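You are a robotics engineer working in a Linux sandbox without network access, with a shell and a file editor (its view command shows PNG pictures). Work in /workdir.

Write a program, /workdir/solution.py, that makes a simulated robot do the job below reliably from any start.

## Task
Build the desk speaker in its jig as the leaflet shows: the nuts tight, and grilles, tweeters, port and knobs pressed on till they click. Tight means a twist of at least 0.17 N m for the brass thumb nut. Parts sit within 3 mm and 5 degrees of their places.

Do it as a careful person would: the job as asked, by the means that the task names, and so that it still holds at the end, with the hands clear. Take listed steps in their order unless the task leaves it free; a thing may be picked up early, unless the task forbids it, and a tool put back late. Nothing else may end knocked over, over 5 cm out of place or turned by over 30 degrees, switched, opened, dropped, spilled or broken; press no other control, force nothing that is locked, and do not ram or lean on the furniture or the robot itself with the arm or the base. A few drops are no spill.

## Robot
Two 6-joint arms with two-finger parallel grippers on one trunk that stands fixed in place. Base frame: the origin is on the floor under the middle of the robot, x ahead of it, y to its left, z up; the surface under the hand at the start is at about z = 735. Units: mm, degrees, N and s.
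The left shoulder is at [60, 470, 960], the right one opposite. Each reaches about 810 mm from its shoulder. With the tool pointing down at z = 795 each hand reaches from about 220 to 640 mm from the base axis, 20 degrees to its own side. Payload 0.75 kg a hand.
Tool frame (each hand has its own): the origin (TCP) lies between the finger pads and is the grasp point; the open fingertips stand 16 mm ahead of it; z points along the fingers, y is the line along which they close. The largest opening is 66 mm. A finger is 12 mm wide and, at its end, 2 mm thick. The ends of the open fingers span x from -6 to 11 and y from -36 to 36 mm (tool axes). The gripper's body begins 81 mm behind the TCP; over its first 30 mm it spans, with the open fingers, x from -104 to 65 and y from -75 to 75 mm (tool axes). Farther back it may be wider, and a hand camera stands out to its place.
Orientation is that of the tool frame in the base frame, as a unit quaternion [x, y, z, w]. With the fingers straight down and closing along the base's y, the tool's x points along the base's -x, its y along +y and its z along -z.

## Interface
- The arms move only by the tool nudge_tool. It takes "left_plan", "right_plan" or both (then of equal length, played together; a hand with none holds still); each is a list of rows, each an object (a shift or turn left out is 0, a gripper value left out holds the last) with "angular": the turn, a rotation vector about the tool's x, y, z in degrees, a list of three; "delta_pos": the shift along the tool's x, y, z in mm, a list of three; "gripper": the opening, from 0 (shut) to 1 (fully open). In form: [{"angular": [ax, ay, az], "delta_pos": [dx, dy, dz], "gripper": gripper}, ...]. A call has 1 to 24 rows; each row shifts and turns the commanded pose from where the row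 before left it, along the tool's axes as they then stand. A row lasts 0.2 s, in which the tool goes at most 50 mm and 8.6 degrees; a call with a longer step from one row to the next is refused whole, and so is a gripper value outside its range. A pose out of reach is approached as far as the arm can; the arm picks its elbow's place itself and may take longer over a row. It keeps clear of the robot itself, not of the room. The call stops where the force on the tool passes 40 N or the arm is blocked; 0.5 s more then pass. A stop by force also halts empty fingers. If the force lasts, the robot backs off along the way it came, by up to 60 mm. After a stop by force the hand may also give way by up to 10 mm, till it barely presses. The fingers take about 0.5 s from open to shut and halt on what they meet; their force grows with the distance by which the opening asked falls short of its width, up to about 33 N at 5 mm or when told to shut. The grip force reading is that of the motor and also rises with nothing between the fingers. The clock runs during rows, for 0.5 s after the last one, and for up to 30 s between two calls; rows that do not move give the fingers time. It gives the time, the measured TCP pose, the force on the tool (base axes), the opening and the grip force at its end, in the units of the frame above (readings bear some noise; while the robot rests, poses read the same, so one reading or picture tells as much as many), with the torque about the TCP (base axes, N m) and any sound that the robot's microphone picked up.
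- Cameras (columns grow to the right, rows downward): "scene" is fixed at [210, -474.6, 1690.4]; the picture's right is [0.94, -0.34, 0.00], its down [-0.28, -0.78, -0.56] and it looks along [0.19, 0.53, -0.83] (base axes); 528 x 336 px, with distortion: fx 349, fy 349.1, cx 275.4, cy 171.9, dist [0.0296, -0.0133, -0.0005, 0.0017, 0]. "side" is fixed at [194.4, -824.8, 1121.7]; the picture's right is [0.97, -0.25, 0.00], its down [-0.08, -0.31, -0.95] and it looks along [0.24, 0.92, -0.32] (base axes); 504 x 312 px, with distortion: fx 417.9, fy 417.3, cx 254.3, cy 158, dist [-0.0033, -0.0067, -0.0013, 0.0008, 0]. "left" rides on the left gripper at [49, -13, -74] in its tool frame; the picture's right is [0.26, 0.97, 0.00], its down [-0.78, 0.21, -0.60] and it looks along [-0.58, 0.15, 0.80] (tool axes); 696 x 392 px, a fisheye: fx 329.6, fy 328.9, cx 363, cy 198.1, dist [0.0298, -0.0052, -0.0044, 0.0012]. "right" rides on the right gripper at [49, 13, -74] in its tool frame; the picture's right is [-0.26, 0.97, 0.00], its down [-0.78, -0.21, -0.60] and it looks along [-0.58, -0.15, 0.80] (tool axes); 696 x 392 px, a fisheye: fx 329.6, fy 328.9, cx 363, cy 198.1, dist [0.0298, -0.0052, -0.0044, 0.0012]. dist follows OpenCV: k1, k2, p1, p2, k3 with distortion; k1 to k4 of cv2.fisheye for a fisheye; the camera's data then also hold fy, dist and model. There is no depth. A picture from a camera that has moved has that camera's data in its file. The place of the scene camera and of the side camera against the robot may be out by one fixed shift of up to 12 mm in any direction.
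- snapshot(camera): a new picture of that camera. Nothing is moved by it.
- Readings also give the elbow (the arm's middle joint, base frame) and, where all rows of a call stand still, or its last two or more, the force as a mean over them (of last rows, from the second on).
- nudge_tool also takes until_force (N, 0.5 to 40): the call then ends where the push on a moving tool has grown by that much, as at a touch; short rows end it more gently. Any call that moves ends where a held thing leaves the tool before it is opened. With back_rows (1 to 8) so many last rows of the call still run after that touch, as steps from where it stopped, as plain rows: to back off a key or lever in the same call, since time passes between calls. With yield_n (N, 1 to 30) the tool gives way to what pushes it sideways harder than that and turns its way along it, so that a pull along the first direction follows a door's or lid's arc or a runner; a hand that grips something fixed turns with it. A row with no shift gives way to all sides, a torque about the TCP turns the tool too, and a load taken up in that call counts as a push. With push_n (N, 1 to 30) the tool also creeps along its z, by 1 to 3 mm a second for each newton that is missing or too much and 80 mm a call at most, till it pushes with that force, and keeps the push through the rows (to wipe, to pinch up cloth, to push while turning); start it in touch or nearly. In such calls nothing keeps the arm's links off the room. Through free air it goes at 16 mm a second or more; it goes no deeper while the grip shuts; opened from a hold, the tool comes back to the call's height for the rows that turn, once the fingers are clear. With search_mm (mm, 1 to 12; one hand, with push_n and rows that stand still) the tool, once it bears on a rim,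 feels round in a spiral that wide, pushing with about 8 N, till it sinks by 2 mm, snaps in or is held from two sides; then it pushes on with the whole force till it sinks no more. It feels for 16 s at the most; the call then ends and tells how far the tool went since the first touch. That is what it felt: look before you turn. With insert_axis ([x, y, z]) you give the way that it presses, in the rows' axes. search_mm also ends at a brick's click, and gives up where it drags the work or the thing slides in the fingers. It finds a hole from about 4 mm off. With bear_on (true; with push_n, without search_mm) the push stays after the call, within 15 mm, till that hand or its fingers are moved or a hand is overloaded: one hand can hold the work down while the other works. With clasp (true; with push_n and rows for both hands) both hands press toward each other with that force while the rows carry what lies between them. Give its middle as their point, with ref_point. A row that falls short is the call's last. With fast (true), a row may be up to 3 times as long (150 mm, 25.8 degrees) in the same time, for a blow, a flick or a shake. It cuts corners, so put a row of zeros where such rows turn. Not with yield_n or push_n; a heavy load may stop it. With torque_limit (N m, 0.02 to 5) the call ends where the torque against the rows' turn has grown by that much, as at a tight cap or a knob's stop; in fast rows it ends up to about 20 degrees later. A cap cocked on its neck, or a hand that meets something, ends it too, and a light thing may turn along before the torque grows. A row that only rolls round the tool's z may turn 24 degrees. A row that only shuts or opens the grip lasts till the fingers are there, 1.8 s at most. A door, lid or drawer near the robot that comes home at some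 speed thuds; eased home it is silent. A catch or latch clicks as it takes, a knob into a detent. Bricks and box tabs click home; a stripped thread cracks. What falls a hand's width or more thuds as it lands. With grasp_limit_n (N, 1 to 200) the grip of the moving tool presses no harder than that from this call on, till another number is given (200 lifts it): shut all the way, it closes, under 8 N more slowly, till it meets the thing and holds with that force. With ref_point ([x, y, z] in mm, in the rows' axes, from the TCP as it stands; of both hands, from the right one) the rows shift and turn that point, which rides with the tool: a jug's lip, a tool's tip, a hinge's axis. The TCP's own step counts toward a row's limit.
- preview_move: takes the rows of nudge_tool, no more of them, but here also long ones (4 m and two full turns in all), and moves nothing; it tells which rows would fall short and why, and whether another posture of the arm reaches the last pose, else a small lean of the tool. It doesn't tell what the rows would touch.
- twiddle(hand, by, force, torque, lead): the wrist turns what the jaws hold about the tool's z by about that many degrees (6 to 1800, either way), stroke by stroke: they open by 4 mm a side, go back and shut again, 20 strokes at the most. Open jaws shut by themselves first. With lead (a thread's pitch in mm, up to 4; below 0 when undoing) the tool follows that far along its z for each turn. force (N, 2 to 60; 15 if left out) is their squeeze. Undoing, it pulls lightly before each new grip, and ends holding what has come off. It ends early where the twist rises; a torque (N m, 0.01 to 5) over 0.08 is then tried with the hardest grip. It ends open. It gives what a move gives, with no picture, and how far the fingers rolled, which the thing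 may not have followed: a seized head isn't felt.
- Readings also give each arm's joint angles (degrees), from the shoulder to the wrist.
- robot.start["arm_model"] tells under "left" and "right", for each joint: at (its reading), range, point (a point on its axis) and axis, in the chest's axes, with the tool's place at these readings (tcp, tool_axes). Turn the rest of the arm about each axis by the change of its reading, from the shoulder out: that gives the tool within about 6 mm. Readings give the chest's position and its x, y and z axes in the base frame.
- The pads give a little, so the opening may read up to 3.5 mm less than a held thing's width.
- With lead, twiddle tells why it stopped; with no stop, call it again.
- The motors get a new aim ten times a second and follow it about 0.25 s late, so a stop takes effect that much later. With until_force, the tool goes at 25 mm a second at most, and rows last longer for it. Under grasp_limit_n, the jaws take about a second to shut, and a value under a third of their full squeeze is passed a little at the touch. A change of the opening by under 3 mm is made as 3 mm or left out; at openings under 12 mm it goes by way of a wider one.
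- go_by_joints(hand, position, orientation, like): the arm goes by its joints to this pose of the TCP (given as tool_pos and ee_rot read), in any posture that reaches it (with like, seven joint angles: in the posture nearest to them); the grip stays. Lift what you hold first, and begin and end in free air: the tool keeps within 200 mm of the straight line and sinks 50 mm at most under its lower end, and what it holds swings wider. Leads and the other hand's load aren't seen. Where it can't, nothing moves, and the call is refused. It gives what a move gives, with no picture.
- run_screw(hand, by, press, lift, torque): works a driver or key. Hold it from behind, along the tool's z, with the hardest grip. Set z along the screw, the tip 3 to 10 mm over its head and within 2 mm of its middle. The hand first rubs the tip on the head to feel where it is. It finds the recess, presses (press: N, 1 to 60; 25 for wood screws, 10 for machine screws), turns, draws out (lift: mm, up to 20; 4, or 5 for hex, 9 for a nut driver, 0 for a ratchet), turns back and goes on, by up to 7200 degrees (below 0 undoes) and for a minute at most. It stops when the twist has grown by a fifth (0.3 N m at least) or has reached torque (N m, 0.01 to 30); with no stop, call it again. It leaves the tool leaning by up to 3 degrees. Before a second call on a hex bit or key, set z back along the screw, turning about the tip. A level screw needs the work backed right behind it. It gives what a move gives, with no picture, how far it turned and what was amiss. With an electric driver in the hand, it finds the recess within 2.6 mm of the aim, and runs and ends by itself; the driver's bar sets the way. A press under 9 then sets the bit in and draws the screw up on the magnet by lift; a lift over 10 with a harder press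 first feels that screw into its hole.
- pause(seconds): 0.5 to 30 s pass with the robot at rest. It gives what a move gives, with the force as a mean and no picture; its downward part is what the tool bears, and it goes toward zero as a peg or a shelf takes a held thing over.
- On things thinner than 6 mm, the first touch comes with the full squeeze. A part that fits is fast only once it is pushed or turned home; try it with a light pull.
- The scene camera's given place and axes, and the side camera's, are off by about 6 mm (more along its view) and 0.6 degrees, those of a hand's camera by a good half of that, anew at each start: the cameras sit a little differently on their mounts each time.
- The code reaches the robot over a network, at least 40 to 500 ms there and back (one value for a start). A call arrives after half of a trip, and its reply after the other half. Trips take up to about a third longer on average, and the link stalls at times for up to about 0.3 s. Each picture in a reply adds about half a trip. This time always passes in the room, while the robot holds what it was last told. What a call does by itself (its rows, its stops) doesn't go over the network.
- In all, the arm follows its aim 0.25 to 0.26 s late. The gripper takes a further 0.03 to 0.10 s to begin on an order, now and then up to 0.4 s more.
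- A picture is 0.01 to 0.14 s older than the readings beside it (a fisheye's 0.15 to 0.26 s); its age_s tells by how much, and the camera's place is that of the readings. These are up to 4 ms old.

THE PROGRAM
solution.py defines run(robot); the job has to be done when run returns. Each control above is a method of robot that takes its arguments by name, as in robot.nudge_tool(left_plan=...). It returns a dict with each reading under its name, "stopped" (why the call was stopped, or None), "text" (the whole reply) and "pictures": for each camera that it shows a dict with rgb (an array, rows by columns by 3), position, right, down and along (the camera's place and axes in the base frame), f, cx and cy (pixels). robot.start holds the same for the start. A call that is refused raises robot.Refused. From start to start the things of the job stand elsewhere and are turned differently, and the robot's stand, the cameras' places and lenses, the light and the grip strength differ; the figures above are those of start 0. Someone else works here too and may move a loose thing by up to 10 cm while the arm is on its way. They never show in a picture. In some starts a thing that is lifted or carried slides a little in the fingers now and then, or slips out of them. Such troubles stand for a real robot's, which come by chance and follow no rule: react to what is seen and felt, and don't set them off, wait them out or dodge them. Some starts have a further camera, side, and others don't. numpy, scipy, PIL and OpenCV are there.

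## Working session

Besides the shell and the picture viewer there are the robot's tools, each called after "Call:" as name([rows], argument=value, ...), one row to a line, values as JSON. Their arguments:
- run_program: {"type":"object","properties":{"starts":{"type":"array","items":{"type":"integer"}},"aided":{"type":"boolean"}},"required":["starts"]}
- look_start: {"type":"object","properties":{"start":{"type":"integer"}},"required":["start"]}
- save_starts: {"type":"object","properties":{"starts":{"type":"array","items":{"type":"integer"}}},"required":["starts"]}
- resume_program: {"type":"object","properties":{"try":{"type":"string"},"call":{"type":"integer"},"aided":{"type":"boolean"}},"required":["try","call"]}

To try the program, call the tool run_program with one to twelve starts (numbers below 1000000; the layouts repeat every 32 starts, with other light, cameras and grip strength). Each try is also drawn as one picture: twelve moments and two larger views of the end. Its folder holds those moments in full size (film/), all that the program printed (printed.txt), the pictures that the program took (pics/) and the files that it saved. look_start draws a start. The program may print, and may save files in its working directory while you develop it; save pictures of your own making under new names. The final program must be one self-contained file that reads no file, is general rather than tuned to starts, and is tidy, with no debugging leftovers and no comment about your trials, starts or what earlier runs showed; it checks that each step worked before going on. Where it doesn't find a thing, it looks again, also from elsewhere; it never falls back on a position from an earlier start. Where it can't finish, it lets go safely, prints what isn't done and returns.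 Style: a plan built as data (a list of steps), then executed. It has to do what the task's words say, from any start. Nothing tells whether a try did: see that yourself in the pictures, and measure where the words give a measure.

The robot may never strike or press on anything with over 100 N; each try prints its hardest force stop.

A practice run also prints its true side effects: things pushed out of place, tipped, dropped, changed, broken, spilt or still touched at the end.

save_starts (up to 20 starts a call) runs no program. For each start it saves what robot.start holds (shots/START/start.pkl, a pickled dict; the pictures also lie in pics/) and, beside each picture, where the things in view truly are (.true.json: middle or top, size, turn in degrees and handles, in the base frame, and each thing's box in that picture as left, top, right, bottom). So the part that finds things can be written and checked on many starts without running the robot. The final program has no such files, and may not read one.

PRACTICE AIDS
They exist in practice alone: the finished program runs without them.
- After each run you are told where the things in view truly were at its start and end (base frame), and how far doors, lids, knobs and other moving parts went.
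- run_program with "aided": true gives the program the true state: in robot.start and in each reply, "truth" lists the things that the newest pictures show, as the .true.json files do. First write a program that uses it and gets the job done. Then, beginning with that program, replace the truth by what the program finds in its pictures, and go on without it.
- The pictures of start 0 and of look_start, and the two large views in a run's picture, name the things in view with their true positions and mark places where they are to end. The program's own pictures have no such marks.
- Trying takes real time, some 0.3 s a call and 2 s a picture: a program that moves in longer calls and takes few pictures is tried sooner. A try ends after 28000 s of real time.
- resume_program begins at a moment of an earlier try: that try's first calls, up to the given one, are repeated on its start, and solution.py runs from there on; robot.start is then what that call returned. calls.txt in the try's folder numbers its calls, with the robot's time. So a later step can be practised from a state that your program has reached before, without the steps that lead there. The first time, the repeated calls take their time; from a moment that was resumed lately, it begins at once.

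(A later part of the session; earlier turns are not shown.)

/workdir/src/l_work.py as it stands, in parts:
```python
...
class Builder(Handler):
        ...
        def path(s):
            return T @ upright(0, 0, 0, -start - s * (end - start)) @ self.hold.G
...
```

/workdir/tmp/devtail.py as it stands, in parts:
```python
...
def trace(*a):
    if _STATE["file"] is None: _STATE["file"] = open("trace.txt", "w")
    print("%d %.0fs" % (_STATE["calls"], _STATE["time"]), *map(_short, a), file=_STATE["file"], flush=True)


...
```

```bash
cd /workdir; cat src/h_bench.py src/i_plan.py
```

```text
# ---------------------------------------------------------------------------------------------
# The bench: what lies where
# ---------------------------------------------------------------------------------------------

CABINET_REGION = ((300, 700), (-250, 320))
KIT_REGION = ((-250, 170), (-545, 520))  # from the cabinet; another job's things lie beyond
STANDS_BEGIN, TRUNK_FRONT = 165.0, 185.0
# In the order in which they are looked for: how many the kit has, and the least quality of a sighting.
KIT = {BAFFLE: (1, 0.42), GRILLE: (2, 0.42), TWEETER: (2, 0.45), NUT: (4, 0.5), KNOB: (2, 0.45), BATTERY: (1, 0.3),
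       PORT: (1, 0.52), DRIVER: (2, 0.45), AMPLIFIER: (1, 0.4), FULL_RACK: (1, 0.35), PAD: (2, 0.45)}


class Part:
    def __init__(self, kind, T):
        self.kind, self.T, self.fitted = kind, T, False


def covers(shape, T, point, margin):
    """Whether a point lies within a margin of a shape's footprint."""
    local = apply(inv(T), point)[:2]
    if not len(shape.boxes):
        return np.linalg.norm(local) < shape.high[0] + margin
    return bool(np.all((local > shape.low[:2] - margin) & (local < shape.high[:2] + margin)))


def quality(view, kind, fit, others):
    like, in_sight = likeness(view, kind.shape, fit.T, others)
    return fit.share * like * min(1.0, in_sight / 0.6)


def sightings(view, kind, region, others, foot=None, taken=()):
    """The poses at which a picture shows a part of this kind, each with its quality."""
    def free(T):
        return not any(covers(shape, U, T[:3, 3], 0.6 * min(kind.size) / 2) for shape, U in taken)

    found = []
    for _, T in candidates(view, kind, region, kind.foot if foot is None else foot, free=free):
        leeway = [5, 5, 1.5, 0.3, 0.3, 0.01 if kind.round else 6]
        fits = [view.search(kind.shape, U, leeway, None, 20, others) if kind.shape.plain
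                else view.fit(kind.shape, U, leeway, None, others, (4, 3, 2))
                for U in (T @ upright(0, 0, 0, yaw) for yaw in range(0, kind.period, 90))]
        found.append(max(((quality(view, kind, fit, others), fit.T) for fit in fits), key=lambda pair: pair[0]))
    return found


def best_places(found, least, apart):
    """Joins the sightings of one thing. Those that several pictures agree on come first."""
    places = []
    for score, T in sorted(found, key=lambda pair: -pair[0]):
        twin = next((place for place in places if distance(place[1], T) < apart), None)
        if twin is not None:
            twin[0].append(score)
        elif score > least:
            places.append(([score], T))
    places.sort(key=lambda place: -place[0][0] - 0.3 * sum(place[0][1:2]))
    trace("places", [(np.round(scores[:3], 2).tolist(), T[:2, 3].round().tolist()) for scores, T in places])
    return [T for _, T in places]


class Bench:
    def __init__(self, calibration):
        self.calibration, self.parts, self.fixtures, self.host = calibration, [], [], CABINET.shape
        self.awkward = []  # the tool's poses at which the step in hand has failed

    @property
    def cabinet(self):
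        return self.calibration.cabinet()

    def loose(self, kind):
        return [part for part in self.parts if part.kind is kind and not part.fitted]

    def lacking(self):
        return [kind for kind, (count, _) in KIT.items()
                if len(self.loose(DIVIDER if kind is FULL_RACK else kind)) < count]

    def others(self, *without):
        """The parts as pairs of shape and pose."""
        return [(part.kind.shape, part.T) for part in self.parts if part not in without]

    def things(self, *without):
        return [(self.host, self.cabinet), *self.others(*without)]

    def mark_fitted(self, part, seat):
        """Once the baffle is on, it and what it covers count as the cabinet."""
        part.fitted, part.T = True, self.cabinet @ seat
        if part.kind is BAFFLE:
            self.host, self.parts = CLOSED_CABINET, [part for part in self.parts if not part.fitted]

    def foreseen(self, part, plan):
        """The bench as it will be when a part's turn comes, if it is the last of its kind."""
        bench = Bench(self.calibration)
        bench.fixtures, bench.parts = self.fixtures, [Part(other.kind, other.T) for other in self.parts if other is not part]
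        for step in plan:
            if bench.loose(step.kind):
                bench.mark_fitted(bench.loose(step.kind)[0], step.seat)
            elif step.kind is part.kind:
                break
        return bench

    def region(self):
        return np.array(KIT_REGION) + self.cabinet[:2, 3:]

    def find_cabinet(self, views):
        fits = [(view.search(CABINET.shape, T, [12, 12, 12, 4, 4, 4], view.eye, 16), view) for view in views
                for _, T in candidates(view, CABINET, CABINET_REGION, yaws=np.arange(-30, 31, 3), most=3)]
        fit, view = max(fits, key=lambda pair: pair[0].share * min(pair[0].count, 400), default=(Fit(None), None))
        trace("cabinet", fit.share, fit.count)
        if fit.share < 0.62 or fit.count < 200:
            return False
        self.calibration.x[24:] = *fit.T[:2, 3], yaw_of(fit.T)
        self.calibration.learn(view.side, view.q, inv(view.T) @ fit.T, fit.information)
        return True

    def calibrate(self, views):
        """Learns the arms' errors from where the empty cabinet shows in the pictures."""
        for view in sorted(views, key=lambda view: np.linalg.norm(view.eye - self.cabinet[:3, 3])):
            view.recalibrate(self.calibration)
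            fit = view.search(CABINET.shape, self.cabinet, [12, 12, 12, 4, 4, 4], view.eye, 50)
            trace("calibrate", view.side, fit.share, fit.count, twist_between(self.cabinet, fit.T, view.eye))
            if fit.share > 0.55 and fit.count > 100:
                self.calibration.learn(view.side, view.q, inv(view.T) @ fit.T, fit.information)

    def find_parts(self, views):
        """Adds the parts that are still lacking, as far as the pictures show them."""
        for view in views:
            view.recalibrate(self.calibration)
        for kind in self.lacking():
            least = KIT[kind][1]
            region, things = self.region(), self.things()
            if kind.foot > TABLE or kind is PAD:
                region[0, 1] -= 45
            found = [pair for view in views for pair in sightings(view, kind, region, things, taken=things + self.fixtures)]
            trace("kind", kind.name)
            for T in best_places(found, least, max(14, 0.4 * min(kind.size))):
                if kind in self.lacking() and not any(
                        covers(kind.shape, part.T, T[:3, 3], 12) for part in self.loose(kind)):
                    self.add(kind, upright(*T[:2, 3], kind.foot, yaw_of(T)))

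    def find_stray(self, view, kind, near):
        """Gives the part that the picture shows about a place: on the table, on its stand, or in or on the cabinet."""
        things, region = self.things(), near[:2, None] + (-150, 150)
        found = [pair for foot in {TABLE, kind.foot}
                 for pair in sightings(view, kind, region, things, foot, things + self.fixtures * (foot == TABLE))]
        inner = CABINET_FOOT + (FACE if self.host is CLOSED_CABINET else FLOOR)
        found += [(score, T) for score, T in sightings(view, kind, region, things, inner, things[1:])
                  if covers(self.host, self.cabinet, T[:3, 3], 0)]
        places = best_places(found, KIT.get(kind, KIT[FULL_RACK])[1], 14)
        if not places:
            return None
        self.parts.append(Part(kind, levelled(places[0])))
        return self.parts[-1]

    def add(self, kind, T):
        if kind is FULL_RACK:
            self.fixtures.append((RACK, T))
            self.parts += [Part(DIVIDER, T @ pose((0, y, 0))) for y in RACK_SLOTS]
        else:
            self.fixtures += [(REST, T)] if kind is BAFFLE else []
            self.parts.append(Part(kind, T))

    def relief(self, *without):
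        return Relief(self.things(*without) + self.fixtures + [(JIG, self.cabinet)], self.cabinet[0, 3] + STANDS_BEGIN)


class Relief:
    """A map of the heights of the things on the bench, as they are and grown by some margins."""

    CORNER, CELLS = np.array([100, -800]), (750, 1600)
    MARGINS, PENALTIES = (0, 2, 5, 11), np.array([20.0, 3.0, 1.2, 0.5])
    DEEPEST = 8.0  # the hand is somewhat slimmer than its points

    def __init__(self, things, stands):
        self.stands = stands
        heights = np.full(self.CELLS[::-1], TABLE - 1, np.float32)
        tops = [(apply(T, size[5] * UP)[2], self._outline(kind, size, T))
                for shape, T in things for kind, size, _, _ in shape.solids]
        for top, outline in sorted(tops, key=lambda pair: pair[0]):
            cv2.fillConvexPoly(heights, np.rint(16 * (outline - self.CORNER)).astype(np.int32), float(top), shift=4)
        self.heights = np.array([cv2.dilate(heights, cv2.getStructuringElement(cv2.MORPH_ELLIPSE, (2 * m + 1,) * 2))
                                 for m in self.MARGINS])

    @staticmethod
    def _outline(kind, size, T):
        if kind == "box":
            return apply(T, size[[[0, 1, 5], [3, 1, 5], [3, 4, 5], [0, 4, 5]]])[:, :2]
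        angle = np.linspace(0, 2 * np.pi, 20, False)
        return apply(T, size[[0, 1, 5]] + size[3] * np.c_[np.cos(angle), np.sin(angle), 0 * angle])[:, :2]

    def depths(self, points):
        """How far the points lie below the surface at the most, for each margin."""
        cells = np.clip(np.rint(points[:, :2] - self.CORNER).astype(int), 0, np.array(self.CELLS) - 1)
        return (self.heights[:, cells[:, 1], cells[:, 0]] - points[:, 2]).max(1)

    def top_under(self, point):
        """The height of the highest thing within a hand's breadth of a point."""
        return float(self.depths(point * (1, 1, 0) + np.array([(x, y, 0) for x in (-40, 0, 40) for y in (-40, 0, 40)]))[-1])

    def overreach(self, points):
        """How far the points reach into where the leaflet and the other stands may be."""
        high = points[points[:, 2] > TABLE + 30]
        return (high[:, 0] - self.stands - np.minimum(0.3 * (high[:, 2] - TABLE), 35)).max(initial=0)

    def penalty(self, points):
        """What it counts against a pose that its points come near things, the stands or the trunk."""
        depths, near = self.depths(points), 0.08 * max(0, TRUNK_FRONT - points[:, 0].min())
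        if depths[0] > self.DEEPEST:
            return np.inf
        return self.PENALTIES @ np.clip(depths / 8, 0, 5) ** 0.5 + 0.15 * self.overreach(points) + near

# ---------------------------------------------------------------------------------------------
# Choosing how to hold a part, and by which way it gets to its place
# ---------------------------------------------------------------------------------------------

PICK_SLACK, RELEASE_SLACK = 11.0, 6.0
RELAY_COST, HOPELESS = 5.0, 40.0
LONGEST_STROKE = 240
BACKED_OFF = pose((15, 0, -70))


class Slant:
    """A turn of a part about its lowest corner, with a shift that keeps that corner off the walls till it is so deep.

    righting: row by row, the shares of the turn and of the shift, and a swing to the side in degrees."""

    def __init__(self, corner, turn, shift, depth=0.0, righting=()):
        self.corner, self.turn, self.shift = (np.array(vector, float) for vector in (corner, turn, shift))
        self.depth, self.righting = depth, righting

    def pose(self, turn=1.0, shift=1.0, swing=0.0):
        return shifted(turned(pose(), rot_z(swing) @ rot(turn * self.turn), self.corner), shift * self.shift)


SQUARE = Slant((0, 0, 0), (0, 0, 0), (0, 0, 0))


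class Step:
    """A part and its seat in the cabinet's axes.

    entry: how far over the seat it may first touch. finish: how it is fixed there.
    release: how it lies in the seat when it is let go. slant: how it is held to get one corner in first.
    hover: where it is held for the first look, from its first touch. stop: another seat to change grip in.
    slack: how far aside of the seat it may show at the end."""

    def __init__(self, kind, seat, entry=0.0, finish="set_down", release=SQUARE, slant=SQUARE, hover=(0, 0, 9),
                 stop=None, slack=4.5):
        self.kind, self.entry, self.finish, self.slant, self.slack = kind, entry, finish, slant, slack
        self.seat, self.hover = pose(seat) if np.ndim(seat) == 1 else seat, np.array(hover, float)
        self.release = self.seat @ release.pose()
        self.stop = stop and Step(kind, stop, entry, finish, release, slant, hover)

    def approach(self, cabinet):
        return shifted(cabinet @ self.release @ self.slant.pose(), self.entry * UP + self.hover)


class Hold:
    """A hand on a part. G is the tool's pose in the part's axes; stroke is how far it can turn the part in its seat."""

    def __init__(self, side, grip, turn):
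        self.side, self.grip, self.pitch, self.stroke = side, grip, turn[1], 0
        self.G = self.planned = grip.tool(*turn)
        self.cost = grip.cost + 0.05 * max(self.pitch, -2 * self.pitch)


class Leg:
    """One carry, to a step's seat. At each end the part counts as turned within its symmetry as the hold needs."""

    def __init__(self, cost, hold=None, step=None, first_turn=None, last_turn=None):
        self.cost, self.hold, self.step, self.first_turn, self.last_turn = cost, hold, step, first_turn, last_turn


def posture_cost(side, T, longest, lowest):
    """What it counts against a pose that the arm is near its limits there."""
    spare = longest - stretch(side, T)
    if spare < 2:
        return np.inf
    _, lift, elbow, roll, bend, spin = joints_of(side, T)
    if lift > lowest or elbow > 165 or abs(roll) > 115 or not 24 < bend < 118 or abs(spin) > 158:
        return np.inf
    return max(0, 16 - spare) / 6 + max(0, lift - lowest + 5) / 3 + max(0, 50 - bend) / 12 + (spin / 110) ** 2


def shortlist(table):
    """The two cheapest holds for each arm and pitch, the cheapest first."""
    holds = []
    for hold in sorted(table, key=lambda hold: table[hold][0]):
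        if sum((other.side, other.pitch) == (hold.side, hold.pitch) for other in holds) < 2:
            holds.append(hold)
    return holds


class Planner:
    """Its tables give, for each hold that works at a place, the cost and the part's best turn for it."""

    def __init__(self, bench, part):
        self.bench, self.part, self.kind, self.relief = bench, part, part.kind, bench.relief(part)
        self.limits = {side: (bench.calibration.longest(side), bench.calibration.lowest(side)) for side in SIDES}
        self.turns = [upright(0, 0, 0, -yaw) for yaw in range(0, 360, self.kind.period)]
        self.holds = [Hold(side, grip, turn) for side in SIDES for grip in self.kind.grips for turn in grip.turns]

    def cost(self, hold, T, approach, slack, bound=np.inf):
        side, grasp = hold.side, T @ hold.G
        cost = posture_cost(side, approach @ hold.G, *self.limits[side]) + hold.cost
        if cost >= bound or any(np.isinf(posture_cost(side, U, *self.limits[side])) for U in (grasp, grasp @ BACKED_OFF)):
            return np.inf
        for failed in self.bench.awkward:
            twist = twist_between(failed, grasp, failed[:3, 3])
            cost += 4 * np.exp(-np.sum(np.square(twist / (60, 60, 60, 20, 20, 20))))
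        return cost + self.relief.penalty(apply(grasp, hand_points(side, min(FULL_OPENING, hold.grip.width + slack))))

    def table(self, holds, T, approach, slack):
        table = {}
        for hold in holds:
            for turn in self.turns:
                bound = table.get(hold, (np.inf,))[0]
                cost = self.cost(hold, T @ turn, approach @ turn, slack, bound)
                if cost < bound:
                    table[hold] = cost, turn
        return table

    def taking(self, holds, T):
        return self.table(holds, T, lifted(T, self.kind.height + 10), PICK_SLACK)

    def hardship(self, T):
        """The cost of the easiest way to take the part from a pose."""
        return min([HOPELESS] + [cost for cost, _ in self.taking(self.holds, T).values()])

    def giving(self, holds, step):
        cabinet = self.bench.cabinet
        if step.finish == "sweep":
            return self.sweeping(holds, [cabinet @ step.along(run, 0) for run in np.linspace(0, step.length, 20)])
        if step.finish == "screw_on":
            return self.turning(holds, cabinet @ step.release, step.approach(cabinet))
        return self.table(holds, cabinet @ step.release, step.approach(cabinet), RELEASE_SLACK)

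    def sweeping(self, holds, poses):
        """A sweep costs as much as its worst pose."""
        table = self.table(holds, poses[0], lifted(poses[0], RIM), 0)
        return {hold: (max([cost] + [self.cost(hold, T, T, 0) for T in poses]), turn) for hold, (cost, turn) in table.items()}

    def turning(self, holds, T, approach):
        """For a nut, the best turn is the one from which the hand can go on clockwise the farthest."""
        table = {}
        for hold in holds:
            costs = [self.cost(hold, T @ turn, approach @ turn, PICK_SLACK) for turn in self.turns] * 2
            spins = [joints_of(hold.side, T @ turn @ hold.G)[5] for turn in self.turns] * 2
            for first, turn in enumerate(self.turns):
                for last in range(first + 1, first + LONGEST_STROKE // self.kind.period + 1):
                    if abs(spins[last] - spins[last - 1]) > 60:
                        break
                    stroke = (last - first) * self.kind.period
                    cost = max(costs[first:last + 1]) + 500 / stroke
                    if cost < table.get(hold, (np.inf,))[0]:
                        table[hold], hold.stroke = (cost, turn), stroke
        return table

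    def stops(self, step):
        """Where the part may be put down for a while: a free seat, or a free place on the table between the arms."""
        cabinet = self.bench.cabinet
        seats = [stop for stop in [step.stop]
                 if stop and all(distance(part.T, cabinet @ stop.seat) > 20 for part in self.bench.parts)]
        if self.kind.foot > TABLE:
            return seats
        angle = np.linspace(0, 2 * np.pi, 24, False)
        disc = np.vstack([r * np.c_[np.cos(angle), np.sin(angle), 0 * angle]
                          for r in np.linspace(0, self.kind.radius, 5)])
        spots = [upright(cabinet[0, 3] - back, aside, TABLE) for aside in sorted(range(-200, 201, 20), key=abs)
                 for back in (190, 165, 140, 115)]
        chosen = []
        for T in spots:
            if all(distance(T, U) > 30 for U in chosen) and self.relief.depths(apply(T, disc))[-1] < 0:
                chosen.append(T)
        return seats + [Step(self.kind, inv(cabinet) @ T @ upright(0, 0, 0, yaw), hover=(0, 0, 14))
                        for T in chosen[:12] for yaw in range(0, self.kind.period, 30)]

    def first_leg(self, step):
        """The first carry of the best way to a step's seat, straight or by a stop where the grip is changed."""
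        taking, giving = self.taking(self.holds, self.part.T), self.giving(self.holds, step)
        best = min((Leg(taking[hold][0] + giving[hold][0], hold, step, taking[hold][1], giving[hold][1])
                    for hold in taking if hold in giving), key=lambda leg: leg.cost, default=Leg(np.inf))
        first, second = shortlist(taking), shortlist(giving)
        if first and second and best.cost > taking[first[0]][0] + giving[second[0]][0] + RELAY_COST:
            for stop in self.stops(step):
                again = self.taking(second, self.bench.cabinet @ stop.seat)
                onward = RELAY_COST + min((again[hold][0] + giving[hold][0] for hold in again), default=np.inf)
                for hold, (cost, turn) in self.giving(first, stop).items():
                    if taking[hold][0] + cost + onward < best.cost:
                        best = Leg(taking[hold][0] + cost + onward, hold, stop, taking[hold][1], turn)
        return best if best.cost < np.inf else Leg(np.inf)
```

```bash
cd /workdir; cat src/d_models.py; cat tmp/ed.py; cat tmp/build.py
```

```text
# ---------------------------------------------------------------------------------------------
# The kit. Each part's origin is the middle of its underside, its axes are the cabinet's when fitted
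# ---------------------------------------------------------------------------------------------

GREY, PLY, WALNUT, SHADOW = (165, 165, 162), (235, 190, 130), (125, 85, 55), (45, 35, 25)
BLACK, BRASS, SILVER, WHITE = (35, 33, 32), (215, 165, 45), (215, 215, 215), (235, 232, 222)
RED, GREEN, BLUE, FOAM = (200, 25, 28), (20, 125, 55), (15, 100, 200), (215, 200, 105)
STEEL = (150, 155, 147)

CABINET_FOOT = TABLE - 0.7
FLOOR, RIM, FACE, STUD_TOP, SHAFT_TOP = 8.8, 69.7, 78.7, 87.0, 89.8
END_WALL = 135.5
SIGNS = (1, -1)
STUDS = [(-50, 120), (50, 120), (-50, -120), (50, -120)]


def cabinet_solids():
    solids = [box((-61, 61), (-131, 131), (0, FLOOR), (200, 160, 110), False)]
    solids += [cylinder(x, y, (RIM, STUD_TOP), 5, SILVER) for x, y in STUDS]
    for s in SIGNS:
        solids += [box((s * 61, s * 70), (-140, 140), (0, RIM), WALNUT),
                   box((-61, 61), (s * 131, s * 140), (0, RIM), WALNUT),
                   box((s * 60.99, s * 61), (-131, 131), (FLOOR, FLOOR + 0.01), WALNUT),
                   box((-61, 61), (s * 130.99, s * 131), (FLOOR, FLOOR + 0.01), WALNUT),
                   cylinder(16, s * 21, (FLOOR, 17.7), 4, (170, 115, 20)),
                   box((-48.2, -3.8), (s * 33.9, s * 36.7), (FLOOR, 16.3), BLACK),
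                   box((-48.2, -45.4), (s * 14.4, s * 36.7), (FLOOR, 16.3), BLACK),
                   box((-6.6, -3.8), (s * 14.4, s * 36.7), (FLOOR, 16.3), BLACK)]
        for u in SIGNS:
            solids += [box((u * 39.3, u * 61), (s * 109.3, s * 131), (FLOOR, RIM), PLY)]
            solids += [box((u * 55.1, u * 61), (s * 42 + k * 3.4, s * 42 + k * 8.5), (FLOOR, 66.9), PLY)
                       for k in SIGNS]
    return solids


def baffle_solids(z=0.0):
    holes = [(-26, 0, 28)] + [(x, y, 6.3) for x, y in STUDS]
    for s in SIGNS:
        holes += [(-18, s * 78, 42), (38, s * 78, 24), (39, s * 16, 9)]
    return [box((-70, 70), (-140, 140), (z, z + 9), (245, 195, 125))] + [
        spot(x, y, z + 9, diameter, SHADOW) for x, y, diameter in holes]


def closed_cabinet_solids():
    return [box((-70, 70), (-140, 140), (0, RIM), WALNUT), *baffle_solids(RIM),
            *[cylinder(x, y, (FACE, STUD_TOP), 5, SILVER) for x, y in STUDS],
            *[cylinder(39, s * 16, (FACE, SHAFT_TOP - 1), 6, STEEL) for s in SIGNS]]


def amplifier_solids():
    solids = [box(span(0, 44.4), span(0, 56.8), (0, 1.6), GREEN), box((-19.1, -5.1), span(0, 21.6), (1.6, 20.5), BLACK)]
    for s in SIGNS:
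        solids += [box(span(8, 17.3), span(s * 16, 15.3), (1.6, 24.55), (60, 130, 85), False),
                   box(span(8, 17.3), span(s * 16, 15.3), (24.55, 24.6), WHITE),
                   cylinder(8, s * 16, (24.6, 78.5), 6, STEEL), spot(8, s * 16, 80.5, 4.2, WHITE),
                   spot(-15, s * 21, 1.6, 4.3, (75, 85, 72))]
    return solids


def pad_shape(width):
    return Cushion(78, width, 28, FOAM)


OUTWARD_PITCHES = (0, 8, 16, 20, 24, 28, 32, 40)
PITCHES = OUTWARD_PITCHES + (-10, -20, -30)


class Grip:
    """Where the fingertips go on a part, how the hand may be turned there, and what counts against it."""

    def __init__(self, point, width, yaws=(0,), pitches=PITCHES, cost=0.0):
        self.point, self.width, self.cost = np.array(point, float), width, cost
        self.turns = list(product(yaws, pitches))

    def tool(self, yaw, pitch):
        """The tool's pose in the part's axes, with the fingertips' lowest corner at the grip's height."""
        R = pointing(yaw, pitch)
        return pose(self.point + TIP_HALF_WIDTH * abs(R[2, 0]) * UP - R @ TIP, R)


class Kind:
    """A sort of part.

    outline: the height and size of its plainest rim. period: the least turn that leaves it the same.
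    foot: the height that it lies at in the kit. crisp: whether its edges tell how far away it is.
    rim: the opening at which the fingertips bear on its rim, to press it home."""

    def __init__(self, name, shape, outline, colour, period, grips,
                 foot=TABLE, weight=0.3, squeeze=200, crisp=True, rim=None):
        self.name, self.shape, self.colour = name, shape, np.array(colour, float)
        self.level, self.size, self.period, self.grips = outline[0], outline[1:], period, grips
        self.foot, self.weight, self.squeeze, self.crisp, self.rim = foot, weight, squeeze, crisp, rim
        self.round = len(self.size) == 1
        self.height = self.shape.high[2]
        self.radius = self.size[0] / 2 if self.round else float(np.hypot(*self.shape.high[:2]))
        self.middle = self.height / 2 * UP


def round_kind(name, solids, level, diameter, colour, grip_height, rim=None, plain=False):
    return Kind(name, Shape(solids, 1.5, plain), (level, diameter), colour, 15, [Grip((0, 0, grip_height), diameter)], rim=rim)


CABINET = Kind("cabinet", Shape(cabinet_solids()), (RIM, 140, 280), (150, 110, 70), 180, [])
CLOSED_CABINET = Shape(closed_cabinet_solids())
# One finger goes into the port's hole, and the more it slants, the farther forward.
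BAFFLE = Kind("baffle", Shape(baffle_solids()), (9, 140, 280), PLY, 360,
              [Grip((-53.8, s * pitch / 6, pitch / 20 - 1), 32.5, (s * 90,), (pitch,), 0.4 * max(0, pitch - 28))
               for s in SIGNS for pitch in (0, 8, 16, 24, 28, 32, 36)], foot=TABLE + 20, weight=2.0)
# By one of its shafts the amplifier can be held from any side on which the other is out of the fingers' way.
SHAFT_GRIPS = [Grip(rot_z(yaw) @ (3, 0, 0) + (8, s * 16, 63), 6, (yaw,), (26, 30, 34, 38, 42, 46), 8.0)
               for s in SIGNS for yaw in range(-90 * s - 105, -90 * s + 106, 15)]
AMPLIFIER = Kind("amplifier", Shape(amplifier_solids(), 2.0, plain=True), (1.6, 44.4, 56.8), (70, 125, 85), 360,
                 [Grip((8, 0, 12), 47.4, (0, 180)), Grip((4, 0, 17), 47.4, (0, 180), cost=0.8),
                  Grip((8, 0, 62), 38, (0, 180), cost=3.5), *SHAFT_GRIPS])
BATTERY = Kind("battery", Shape([box(span(0, 34.7), span(0, 63.2), (1, 18.3), BLUE),
                                 box(span(0, 16.4), span(0, 50.8), (18.3, 18.6), WHITE)], 2.0),
               (17, 37, 66), (100, 150, 210), 180,
               [Grip((0, y, z), 37, (90,), cost=0.03 * abs(y) + 0.2 * (z - 9))
                for y in (0, 10, -10, 20, -20, 26, -26) for z in (9, 12)], weight=0.9)
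# Held off its middle, a divider's near end shows to the camera.
DIVIDER = Kind("divider", Shape([box(span(0, 120), span(0, 4.9), (0, 60), PLY)], 2.0, plain=True),
               (60, 120.8, 6), PLY, 180,
               [Grip((-30, 0, z), 6, pitches=OUTWARD_PITCHES, cost=0.1 * (z - 35)) for z in (35, 43)],
               foot=TABLE + 5, crisp=False)
PAD = Kind("pad", pad_shape(45.5), (28, 78, 46), FOAM, 180,
           [Grip((x, 0, z), 44, pitches=[pitch for pitch in PITCHES if abs(x - 0.85 * pitch) <= 22],
                 cost=0.02 * abs(x) + 0.4 * (z - 18)) for x in (0, 7, -7, 14, -14) for z in (18, 21)],
           weight=0.0, squeeze=6, crisp=False)
NUT = round_kind("nut", [cylinder(0, 0, (0, 3), 10, BRASS, False), cylinder(0, 0, (3, 12.2), 24.5, BRASS),
                         spot(0, 0, 12.2, 6, (130, 100, 30))], 12.2, 24.5, BRASS, 3.0, plain=True)
DRIVER = round_kind("driver", [cylinder(0, 0, (0, 11), 32, BLACK), cylinder(0, 0, (11, 16), 33, BLACK, False),
                               cylinder(0, 0, (16, 21.6), 38, BLACK, False), cylinder(0, 0, (21.6, 29.1), 51.6, SILVER),
                               spot(0, 0, 32.1, 42, SILVER)], 29.1, 51.6, SILVER, 22.0, plain=True)
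GRILLE = round_kind("grille", [cylinder(0, 0, (0, 14.2), 58, (45, 45, 45))], 14.2, 58, (60, 60, 60), 5.0, rim=50)
TWEETER = round_kind("tweeter", [cylinder(0, 0, (0, 10.5), 23, BLACK), cylinder(0, 0, (10.5, 19), 32.3, SILVER),
                                 spot(0, 0, 19, 21.4, (70, 68, 68))], 19, 32.3, (130, 130, 130), 11.5, rim=27)
PORT = round_kind("port", [cylinder(0, 0, (0, 35.4), 27.4, BLACK), cylinder(0, 0, (35.4, 42.1), 39, (50, 48, 46)),
                           spot(0, 0, 42.1, 26.9, (12, 12, 12))], 42.1, 39, BLACK, 35.5, rim=31)
KNOB = round_kind("knob", [cylinder(0, 0, (0, 15.5), 20.2, RED)], 15.5, 20.2, RED, 5.0, rim=8)

RACK_SLOTS = (22, -22)
RACK = Shape([box(span(0, 84), (y + s * 3.5, y + s * 13), (-5, 18), WALNUT, False) for s in SIGNS for y in RACK_SLOTS])
FULL_RACK = Kind("divider rack", Shape(RACK.solids + [box(span(0, 120.8), span(y, 6), (0, 60), PLY) for y in RACK_SLOTS]),
                 (60, 120.8, 50), (150, 115, 70), 180, [], foot=DIVIDER.foot)
REST = Shape([box(span(0, 96), span(0, 94), (-20, -0.1), PLY)])
JIG = Shape([box((u * 41, u * 86), (s * 105, s * 161), (0, 17), PLY) for u in SIGNS for s in SIGNS])

# ---------------------------------------------------------------------------------------------
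# The hand, in tool axes
# ---------------------------------------------------------------------------------------------

MIRROR = {"left": 1, "right": -1}
FULL_OPENING = 66.0
TIP = np.array([4.5, 0.0, 15.0])
TIP_HALF_WIDTH = 5.0
PINCH = TIP - 6 * UP
# Sections through a finger: z, its two ends along x, and its two faces outward of the opening.
FINGER = [(14.3, (-0.5, 9.5), (0.0, 1.8)), (-38.0, (-19.0, 20.1), (4.8, 22.9)),
          (-50.0, (-23.5, 28.0), (5.0, 36.0)), (-81.0, (-34.0, 30.0), (6.0, 38.0))]
# The undersides of the left hand's body, its far bracket and its camera: two ends as x and z, and the span along y.
HAND_FACES = [((-32, -81), (34, -81), (-75, 75)), ((-32, -105), (-104, -98), (-25, 25)),
              ((34, -86), (57, -69), (-30, 1)), ((57, -69), (76, -85), (-30, 1))]


def finger_pieces(width):
    """The corners of the convex pieces of both fingers."""
    return [np.array([(x, s * (width / 2 + y), z) for z, xs, ys in pair for x in xs for y in ys])
            for s in SIGNS for pair in zip(FINGER, FINGER[1:])]


class FingerOutline:
    """The dark outline of the open fingers, as a hand's own camera sees it."""

    def __init__(self, width):
        (z0, x0, y0), (z1, x1, y1) = FINGER[:2]
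        lines = [((x1[0], y1[0], z1), (x0[0], y0[0], z0), 18), ((x0[0], y0[0], z0), (x0[1], y0[0], z0), 4),
                 ((x0[1], y0[1] * 0.7, z0), (x1[1], y1[1], z1), 22)]
        rows = []
        for s in SIGNS:
            for start, end, count in lines:
                start, end = ((np.add(p, (0, width / 2, 0))) * (1, s, 1) for p in (start, end))
                along = np.linspace(0, 1, count + 2)[1:-1, None]
                rows.append(np.c_[start + along * (end - start), np.tile(-s * unit(end - start), (count, 1))])
        self.rows = np.vstack(rows)

    def seen(self, view, T, others=(), most=None):
        return self.rows, unit(np.ones((len(self.rows), 3)))


@cache
def hand_points(side, width):
    """Points spread over the fingers and over the underside of the hand's body."""
    points = []
    for (z0, xs0, ys0), (z1, xs1, ys1) in zip(FINGER, FINGER[1:]):
        for s in np.linspace(0, 1, int((z0 - z1) / 3.5)):
            xs, ys = np.add(xs0, s * np.subtract(xs1, xs0)), np.add(ys0, s * np.subtract(ys1, ys0))
            points += [(x, sign * (width / 2 + y), z0 + s * (z1 - z0))
                       for x in np.linspace(*xs, 5) for y in ys for sign in SIGNS]
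    for start, end, ys in HAND_FACES:
        points += [(x, MIRROR[side] * y, z) for x, z in np.linspace(start, end, 7)
                   for y in np.linspace(*ys, 5 + (ys[1] - ys[0]) // 12)]
    return np.array(points)
def sub(f,a,b):
    f='/workdir/src/'+f+'.py'; s=open(f).read(); assert s.count(a)==1,(f,a,s.count(a)); open(f,'w').write(s.replace(a,b))
def block(f,a,b,new):
    f='/workdir/src/'+f+'.py'; s=open(f).read(); assert s.count(a)==1,(f,a,s.count(a)); i=s.index(a); j=s.index(b,i+1) if b else len(s); open(f,'w').write(s[:i]+new+s[j:])
"""build.py [final] [start:steps ...]"""
import sys,glob,pickle,re,ast
src=''.join(open(f).read() for f in sorted(glob.glob('/workdir/src/[a-z]_*.py')))
if sys.argv[1:2]==['final']:
    lines=src.split('\n'); drop=set()
    for n in ast.walk(ast.parse(src)):
        if isinstance(n,ast.Expr) and isinstance(n.value,ast.Call) and getattr(n.value.func,'id','').startswith('trace'): drop|=set(range(n.lineno-1,n.end_lineno))
    src='\n'.join(l for i,l in enumerate(lines) if i not in drop)
else:
    steps={}
    for a in sys.argv[1:]:
        s,l,*v=a.split(':'); st=pickle.load(open(f'/workdir/shots/{s}/start.pkl','rb')) if s!='x' else {'left_tool_pos':(0,0,0)}
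        steps[tuple(round(v) for v in st['left_tool_pos'])]=([int(i) for i in l.split(',') if i] if l!='all' else list(range(20)),v)
    src+=open('/workdir/tmp/devtail.py').read()+f'\n\n_STEPS = {steps}\n'
compile(src,'solution.py','exec'); open('/workdir/solution.py','w').write(src)
```

```bash
cd /workdir/tmp; cat t42.py; python t42.py 016 | head -70
```

```text
import pickle,numpy as np,sys,glob,os,re
np.set_printoptions(suppress=True,precision=1,linewidth=200)
LAY=pickle.load(open('lay.pkl','rb'))
for d in sorted(glob.glob(f'/workdir/runs/{sys.argv[1]}_start*')):
    if not os.path.isdir(d): continue
    s=int(d.split('start')[1]); L=[e for e in pickle.load(open(d+'/log.pkl','rb')) if 'name' in e]; C=LAY[s%32][1][:2,3]
    def state(n):
        T=L[n-1].get('reply',{}).get('truth',[]); B=[t for t in T if 'baffle' in t['name']]; N=[t for t in T if 'nut' in t['name'] and t['centre'][2]>822]
        P=sorted([t['centre'][:2] for t in T if 'pad' in t['name']],key=lambda c:c[1])
        if not B or not N: return None
        o=np.array(N[0]['centre'][:2])-B[0]['centre'][:2]; o=o-np.sign(o)*(50,120)
        return o.astype(int),int(N[0]['centre'][2]-820),N[0]['tilt'],np.array(B[0]['centre'][:2])-C,np.array(P),int(N[0]['yaw'])
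    last=None
    for l in open(d+'/trace.txt'):
        w=l.split()
        if len(w)>3 and w[2]=='line': last=int(w[0])
        if len(w)>3 and w[2]=='pulled':
            n=int(w[0]); S=[state(k) for k in range(last,n+1)]
            if any(x is None for x in S): continue
            print(s,last,' '.join('(%d %d)z%d'%(*x[0],x[1])+('t%d'%x[2] if x[2]>1 else '') for x in S),'| pulled',w[3],'| cab',(S[-2][3]-S[0][3]).astype(int),'pads',(S[-2][4]-S[0][4]).ravel().astype(int) if len(S[0][4])==len(S[-2][4]) else '')
11 252 (0 1)z14 (-1 1)z9 (0 0)z6 (0 0)z6 (0 0)z6 (0 0)z6 (0 0)z6 (0 0)z7 | pulled 1.79 | cab [0 0] pads [ 0  0 -1  1]
11 324 (-2 -1)z13 (-1 -1)z9 (0 0)z6 (0 0)z6 (0 0)z6 (0 0)z6 (0 0)z6 (-1 0)z7 | pulled 1.43 | cab [0 0] pads [1 0 0 0]
11 393 (-2 -3)z13 (-2 -4)z8 (-1 -2)z8 (0 0)z6 (0 -1)z6 (0 -1)z7 | pulled 1.47 | cab [-1 -1] pads [-3 -3 -1 -3]
11 489 (-1 -1)z17 (-3 -2)z10 (0 -1)z6 (0 -1)z6 (0 -1)z7 (-1 -1)z6 (0 -1)z6 (-1 -1)z8 | pulled 1.83 | cab [0 0] pads [-1 -1  0  0]
13 349 (0 -1)z14 (-1 0)z9 (-1 0)z6 (-1 0)z6 (-1 0)z6 (-1 -1)z6 (-1 0)z6 (-1 0)z7 | pulled 1.72 | cab [0 0] pads [1 1 0 0]
13 444 (-2 0)z12 (-1 0)z10 (0 -1)z6 (0 -1)z6 (0 -1)z6 (0 -1)z6 (0 -1)z6 (0 -1)z7 | pulled 1.68 | cab [0 0] pads [ 0  0 -2 -1]
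13 515 (0 -4)z14 (0 -3)z9 (0 -1)z6 (0 -1)z6 (0 -1)z6 (-1 -1)z6 (0 0)z6 (-1 0)z8 | pulled 1.55 | cab [ 0 -1] pads [ 1  0  0 -1]
13 677 (0 -3)z13 (0 -1)z8 (0 -1)z6 (0 -1)z7 (0 0)z6 (-1 -1)z6 (0 -1)z7 | pulled 0.90 | cab [1 0] pads [ 0 -1  0 -1]
14 247 (0 0)z14 (-1 0)z9t2 (0 0)z6 (0 0)z6 (0 0)z6 (0 0)z6 (1 1)z6 (0 0)z7 | pulled 1.32 | cab [ 0 -1] pads [ 1 -1  1  0]
14 312 (-1 1)z14 (-1 1)z9 (0 0)z6 (0 0)z6 (0 0)z6 (1 0)z6 (1 0)z6 (0 -1)z11 | pulled 5.62 | cab [0 1] pads [ 0  0 -3  0]
14 322 (1 2)z21t2 (0 1)z16 (0 2)z11 (0 2)z8 (0 0)z6 (0 0)z6 (1 0)z6 (0 0)z6 (0 0)z10 | pulled 5.11 | cab [1 1] pads [0 1 0 2]
14 333 (0 2)z17t2 (0 0)z12 (0 0)z7 (0 0)z6 (0 0)z6 (1 0)z6 (0 0)z6 (0 0)z10 | pulled 4.57 | cab [1 1] pads [1 1 0 1]
14 362 (0 1)z22t6 (0 -1)z16t6 (0 -1)z15t2 (0 -1)z15t2 (2 -4)z11 (0 0)z6 (0 0)z8 | pulled 2.22 | cab [-1  2] pads [-1  0 -2 -1]
14 539 (-11 3)z20t5 (-12 3)z20t5 (-11 5)z10 (-12 5)z13 (-11 4)z12 (-8 3)z17t3 (-1 -1)z17t4 (-2 0)z17t4 | pulled 0.41 | cab [ 8 -6] pads [ 1 -8 15 -7]
20 250 (0 0)z14 (0 0)z10 (0 1)z6 (0 1)z6 (0 0)z6 (0 0)z6 (0 0)z6 (-1 1)z7 | pulled 1.19 | cab [0 1] pads [0 0 0 0]
20 360 (0 -2)z14 (1 -1)z9 (1 -1)z9t2 (1 -1)z9 (-1 0)z6 (-1 1)z6 (-2 1)z6 | pulled 0.72 | cab [1 0] pads [0 0 1 0]
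20 449 (2 0)z13 (3 0)z8 (3 0)z8 (2 0)z8 (4 2)z8 (-1 0)z6 (-1 1)z7 | pulled 0.34 | cab [0 0] pads [ 2 -1  0 -1]
22 235 (-1 -1)z13 (-1 1)z8 (-1 1)z6 (-1 1)z6 (-1 0)z6 (-1 0)z6 (-1 1)z7 | pulled 1.51 | cab [1 0] pads [ 0 -1  0  0]
22 299 (-1 0)z12 (-1 0)z6 (-1 0)z6 (-1 0)z6 (0 0)z6 (0 0)z6 (-1 1)z3 | pulled 3.26 | cab [0 0] pads [0 0 0 0]
22 368 (1 1)z13t21 (1 1)z10t22 (1 3)z10t22 (0 3)z10t21 (-2 2)z8t21 (-13 6)z3t16 (-14 6)z10t16 | pulled 7.10 | cab [0 0] pads [1 0 2 0]
22 403 (3 0)z22t22 (4 0)z19t23 (4 2)z19t23 (1 1)z19t22 (-2 2)z16t22 (1 25)z11t17 (1 25)z18t17 | pulled 6.97 | cab [  3 -28] pads [  0 -29   5 -28]
22 448 (-2 34)z18 (-2 34)z14 (-3 33)z9 (-1 34)z9 (-1 33)z9 (1 35)z9 (0 29)z9 (-1 30)z16 | pulled 7.29 | cab [0 0] pads [0 0 0 0]
22 458 (-2 32)z27 (-2 33)z24 (-2 33)z18 (-2 32)z12 (-1 33)z9 (0 34)z9 (-2 33)z9 (1 35)z9 (-4 32)z9 (-4 32)z17 | pulled 7.29 | cab [0 0] pads [0 0 0 0]
22 476 (-3 36)z19 (-1 33)z20 (-3 32)z10 (-2 32)z9 (-2 32)z9 (0 35)z9 (-4 31)z9 (-4 31)z17 | pulled 7.99 | cab [0 0] pads [0 0 0 0]
22 512 (-11 23)z21t22 (-12 22)z11t22 (-11 24)z11t22 (-10 24)z11t22 (-7 26)z11t21 (2 30)z11t21 (2 30)z18t21 | pulled 6.80 | cab [0 0] pads [0 0 0 0]
22 527 (-13 24)z12t23 (-12 25)z11t22 (-11 26)z11t22 (-11 27)z11t21 (-8 29)z11t21 (2 33)z11t22 (1 33)z17t22 | pulled 6.54 | cab [0 0] pads [0 0 0 0]
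22 542 (-13 23)z11t23 (-15 22)z14t23 (-12 24)z11t23 (-13 24)z11t23 (-12 25)z11t22 (-9 28)z11t21 (0 32)z11t21 (0 32)z17t21 | pulled 6.20 | cab [0 0] pads [0 0 0 0]
28 351 (-1 0)z14 (0 1)z8t2 (0 0)z6 (0 0)z6 (0 1)z6 (0 0)z6 (0 0)z9 | pulled 3.47 | cab [0 0] pads [0 0 0 0]
28 414 (-1 -1)z16 (-1 -1)z9 (1 -1)z6 (1 -1)z6 (1 -1)z6 (0 0)z6 (0 0)z6 (-1 0)z7 | pulled 1.33 | cab [ 1 -1] pads [0 0 0 0]
28 531 (-1 -3)z11t21 (-1 -2)z9t21 (-3 -2)z9t20 (-2 0)z8t21 (1 -7)z8t10 (0 -7)z14t10 | pulled 6.89 | cab [1 0] pads [1 1 2 1]
28 541 (-2 -4)z13t11 (0 -2)z10t12 (1 0)z9t12 (-2 1)z8t10 (-1 1)z8t8 (-3 1)z9t4 (-2 1)z9t4 | pulled 8.03 | cab [ 9 -1] pads [-6 -2 11 -1]
28 574 (-1 -1)z22t24 (-2 -1)z19t24 (-3 0)z19t24 (-5 1)z17t23 (-5 3)z17t22 (-14 4)z15t12 (-14 4)z22t12 | pulled 6.71 | cab [3 3] pads [5 3 2 3]
28 585 (-1 -1)z21t15 (0 -1)z18t15 (0 -1)z18t15 (-4 0)z17t14 (-3 2)z16t14 (-28 16)z15t2 (-27 16)z16t2 | pulled 0.60 | cab [ 21 -16] pads [  1  -8  42 -18]
29 256 (0 1)z14 (-1 0)z10 (-1 0)z6 (-1 0)z6 (-1 0)z6 (0 0)z6 (0 1)z6 (-1 0)z8 | pulled 1.77 | cab [ 0 -1] pads [ 1 -1  1 -1]
29 344 (-1 1)z13 (0 1)z8 (-1 1)z6 (-1 1)z6 (0 1)z6 (0 1)z6 (-1 0)z8 | pulled 2.01 | cab [0 0] pads [0 1 0 1]
29 447 (-2 0)z14 (-2 0)z9 (-1 1)z9 (0 -1)z8 (0 0)z6 (0 0)z6 (0 0)z9 | pulled 2.76 | cab [0 0] pads [-2  0  0  1]
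29 520 (1 1)z17 (0 0)z11 (0 0)z6 (0 0)z6 (0 0)z7 (0 1)z6 (0 0)z6 (0 0)z8 | pulled 1.67 | cab [0 0] pads [0 0 0 0]
30 250 (0 0)z13 (-1 0)z8 (-1 0)z6 (-1 0)z6 (-1 0)z6 (-1 0)z6 (-1 1)z8 | pulled 2.78 | cab [1 0] pads [ 1 -1  4 -1]
30 332 (0 0)z14 (0 0)z10 (-1 0)z6 (-1 0)z6 (-1 0)z6 (0 0)z6 (0 0)z6 (-1 0)z4 | pulled 3.23 | cab [0 0] pads [0 0 1 0]
30 427 (-1 0)z13t19 (-1 0)z9t19 (0 1)z9t19 (-4 1)z8t18 (-3 3)z8t18 (0 0)z8t5 (-1 0)z14t5 | pulled 6.18 | cab [-1 -1] pads [ 0 -2 -1 -2]
30 436 (1 1)z21t5 (-1 0)z18t5 (-3 -2)z10t5 (-1 -1)z9t5 (-1 0)z9t5 (0 0)z8t7 (1 0)z6 (-2 11)z41t3 | pulled 34.39 | cab [1 2] pads [1 1 1 1]
30 452 (0 1)z16t8 (0 0)z17t8 (-2 2)z19t7 (1 5)z25t7 (2 -1)z34t9 (5 3)z53t11 | pulled 19.37 | cab [0 0] pads [0 0 0 0]
30 483 (0 0)z12t19 (0 0)z9t20 (0 1)z9t20 (-4 1)z8t18 (-2 6)z7t18 (3 -1)z9t17 (3 -1)z15t17 | pulled 6.58 | cab [-1 -2] pads [-1 -1  0 -1]
30 515 (-2 1)z13 (-1 1)z9 (0 0)z6 (0 0)z6 (0 1)z6 (0 0)z6 (0 1)z8 | pulled 2.41 | cab [0 0] pads [-1  0  0  0]
30 583 (-1 0)z14 (-2 -1)z8 (0 1)z6 (0 1)z6 (0 1)z6 (0 1)z6 (-1 0)z6 (0 1)z8 | pulled 2.18 | cab [0 0] pads [0 0 0 0]
31 260 (0 -2)z14 (-1 -1)z9 (-1 0)z6 (-1 0)z6 (-1 0)z6 (0 1)z6 (0 1)z6 (-1 0)z7 | pulled 1.15 | cab [ 0 -1] pads [ 0 -1  2 -1]
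31 329 (1 -1)z15 (-1 1)z8 (0 1)z6 (0 1)z6 (0 0)z6 (0 1)z6 (-1 1)z7 | pulled 1.07 | cab [0 0] pads [0 0 0 0]
31 405 (-1 -1)z15 (-1 -1)z10 (0 0)z6 (0 0)z6 (0 0)z6 (-1 0)z6 (-1 0)z6 (-1 1)z12 | pulled 6.47 | cab [ 0 -1] pads [ 0 -2 -1 -1]
31 415 (0 -1)z20t2 (-1 0)z15 (-1 -1)z10 (0 1)z6 (0 1)z6 (0 1)z6 (0 1)z6 (0 1)z6 (-1 1)z7 | pulled 1.56 | cab [-1 -2] pads [-1 -1  0 -1]
31 500 (0 1)z17 (0 1)z16 (-1 -2)z12 (-5 1)z9 (-6 3)z19t2 | pulled 10.32 | cab [0 0] pads [0 0 0 0]
31 509 (0 0)z15 (1 1)z13 (1 0)z10 (0 0)z6 (0 0)z6 (0 0)z6 (0 0)z6 (0 1)z6 (0 0)z3 | pulled 2.79 | cab [ 0 -1] pads [ 1 -1  0 -1]
6 537 (2 1)z13 (1 0)z8 (2 0)z8 (2 0)z9 (0 1)z6 (0 1)z6 (0 0)z7 | pulled 1.39 | cab [1 1] pads [0 0 1 0]
6 604 (1 0)z13 (1 0)z7 (1 0)z6 (1 0)z6 (0 0)z6 (1 0)z6 (-1 1)z6 | pulled 1.08 | cab [0 0] pads [0 0 0 0]
6 676 (0 2)z12t22 (1 4)z10t24 (-4 4)z8t23 (-1 7)z8t22 (2 3)z10t22 (1 1)z14t21 | pulled 5.48 | cab [ 1 -1] pads [ 1 -1  2  0]
6 686 (0 3)z12t23 (1 4)z10t23 (1 5)z9t23 (-3 5)z8t21 (-2 8)z8t22 (2 -1)z9t25 (2 -1)z16t26 | pulled 6.92 | cab [0 1] pads [ 0  1 -1  0]
6 695 (1 3)z20t26 (1 2)z15t26 (1 2)z11t26 (1 3)z10t21 (-4 3)z8t20 (-2 3)z8t20 (3 2)z10t19 (4 2)z16t19 | pulled 5.76 | cab [0 0] pads [0 0 1 0]
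6 727 (1 2)z13 (2 2)z9 (2 3)z8 (2 3)z9 (0 0)z6 (0 0)z6 (-1 1)z6 | pulled 0.42 | cab [ 0 -1] pads [1 0 0 0]
6 787 (1 1)z15 (-1 1)z6 (0 0)z6 (0 0)z6 (-1 1)z6 (-1 0)z6 (-1 1)z3 | pulled 4.06 | cab [ 0 -1] pads [ 0 -1 -1 -1]
6 796 (1 1)z21 (1 1)z16 (1 1)z10 (2 1)z9 (2 2)z9 (1 0)z9 (4 2)z9 (-1 0)z6 (-1 0)z9 | pulled 3.47 | cab [0 0] pads [ 0 -1  0 -1]
8 292 (0 0)z16t2 (0 1)z11t2 (-1 0)z6 (-1 0)z6 (-1 0)z6 (-1 0)z6 (-1 0)z6 (-1 0)z8 | pulled 1.47 | cab [1 0] pads [ 0 -1  1  0]
8 364 (3 1)z14 (2 2)z9 (2 2)z8 (2 2)z8 (4 0)z9 (0 1)z6 (-1 -1)z12 | pulled 5.98 | cab [-1  0] pads [ 0  0 -2  0]
8 375 (2 1)z23t2 (0 1)z17t2 (0 -1)z15t2 (0 -1)z15t2 (0 -1)z15t2 (0 0)z15t2 (-1 -1)z14t2 (-2 -1)z17t2 | pulled 2.48 | cab [0 1] pads [0 1 0 1]
8 429 (0 0)z9t2 (0 0)z9t2 (0 0)z9t2 (0 0)z9t2 (0 0)z9t2 (0 0)z9t2 (0 0)z9t2 | pulled 6.30 | cab [0 0] pads [0 0 0 0]
8 440 (0 0)z9t2 (0 0)z9t2 (0 0)z9t2 (-1 0)z9t2 (0 0)z9t2 (0 0)z6 (0 0)z6 | pulled 0.50 | cab [-1 -2] pads [-1 -5  0 -4]
```

```bash
cd /workdir/tmp; cat > t44.py <<'E'
import pickle,numpy as np,sys,glob,os,re
np.set_printoptions(suppress=True,precision=1,linewidth=200)
E=[]
for run in sys.argv[1:]:
  for d in sorted(glob.glob(f'/workdir/runs/{run}_start*')):
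    if not os.path.isdir(d): continue
    s=int(d.split('start')[1]); L=[e for e in pickle.load(open(d+'/log.pkl','rb')) if 'name' in e]
    nut=False; last=None
    for l in open(d+'/trace.txt'):
        w=l.split()
        if len(w)>3 and w[2]=='LEG': nut=w[3]=='nut'; side=w[6]; pitch=w[7]
        if nut and w[2]=='line': last=(int(w[0]),np.array(l.split('[')[1].strip(']\n').split(),float))
        if nut and w[2] in('feed','settle') and last:
            n,miss=last; last=None
            T=L[n-1].get('reply',{}).get('truth',[]); B=[t for t in T if 'baffle' in t['name']]; N=[t for t in T if 'nut' in t['name'] and t['centre'][2]>826]
            if not B or not N or N[0]['tilt']>6: continue
            o=np.array(N[0]['centre'][:2])-B[0]['centre'][:2]; o=o-np.sign(o)*(50,120)
            if np.abs(o).max()>8: continue
            e=np.r_[o+miss[:2],N[0]['centre'][2]-820+miss[2]-14.3]; E.append(e); 
            if np.linalg.norm(e[:2])>1.8: print(run,s,n,side,pitch,o,miss[:3],e)
E=np.array(E); print(len(E),E.mean(0).round(2).tolist(),E.std(0).round(2).tolist())
E
python t44.py 016 015 014
```

```text
016 11 393 right 0 [-2. -3.] [-0.1  0.7  1.2] [-2.1 -2.3 -0.1]
016 11 489 right 28 [-1. -1.] [-0.6 -0.  -2.3] [-1.6 -1.   0.4]
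016 13 515 right 28 [ 0. -4.] [-0.4  0.9 -0.2] [-0.4 -3.1 -0.5]
016 13 677 right 40 [ 0. -3.] [-0.2  0.1  0.1] [-0.2 -2.9 -1.2]
016 14 312 left 8 [-1.  1.] [1.2 0.9 0.2] [ 0.2  1.9 -0.1]
016 20 449 right 16 [2. 0.] [0.  1.4 1. ] [ 2.   1.4 -0.3]
016 22 235 left 0 [-1. -1.] [ 0.2 -1.   0.7] [-0.8 -2.  -0.6]
016 28 414 left 16 [-1. -1.] [ 0.6 -1.3  1.3] [-0.4 -2.3  3. ]
016 28 552 right 0 [-2.  1.] [-0.4 -0.1 -0.1] [-2.4  0.9 -5.4]
016 29 447 right 0 [-2.  0.] [ 0.4 -1.1  0.9] [-1.6 -1.1  0.6]
016 6 537 left 8 [2. 1.] [-0.3  0.   0.9] [ 1.7  1.  -0.4]
016 6 604 left 16 [1. 0.] [ 1.1 -0.6  0.9] [ 2.1 -0.6 -0.4]
016 6 727 right 0 [1. 2.] [-0.5  0.4  0.5] [ 0.5  2.4 -0.8]
46 [-0.26, -0.17, 0.13] [0.99, 1.21, 2.51]
```

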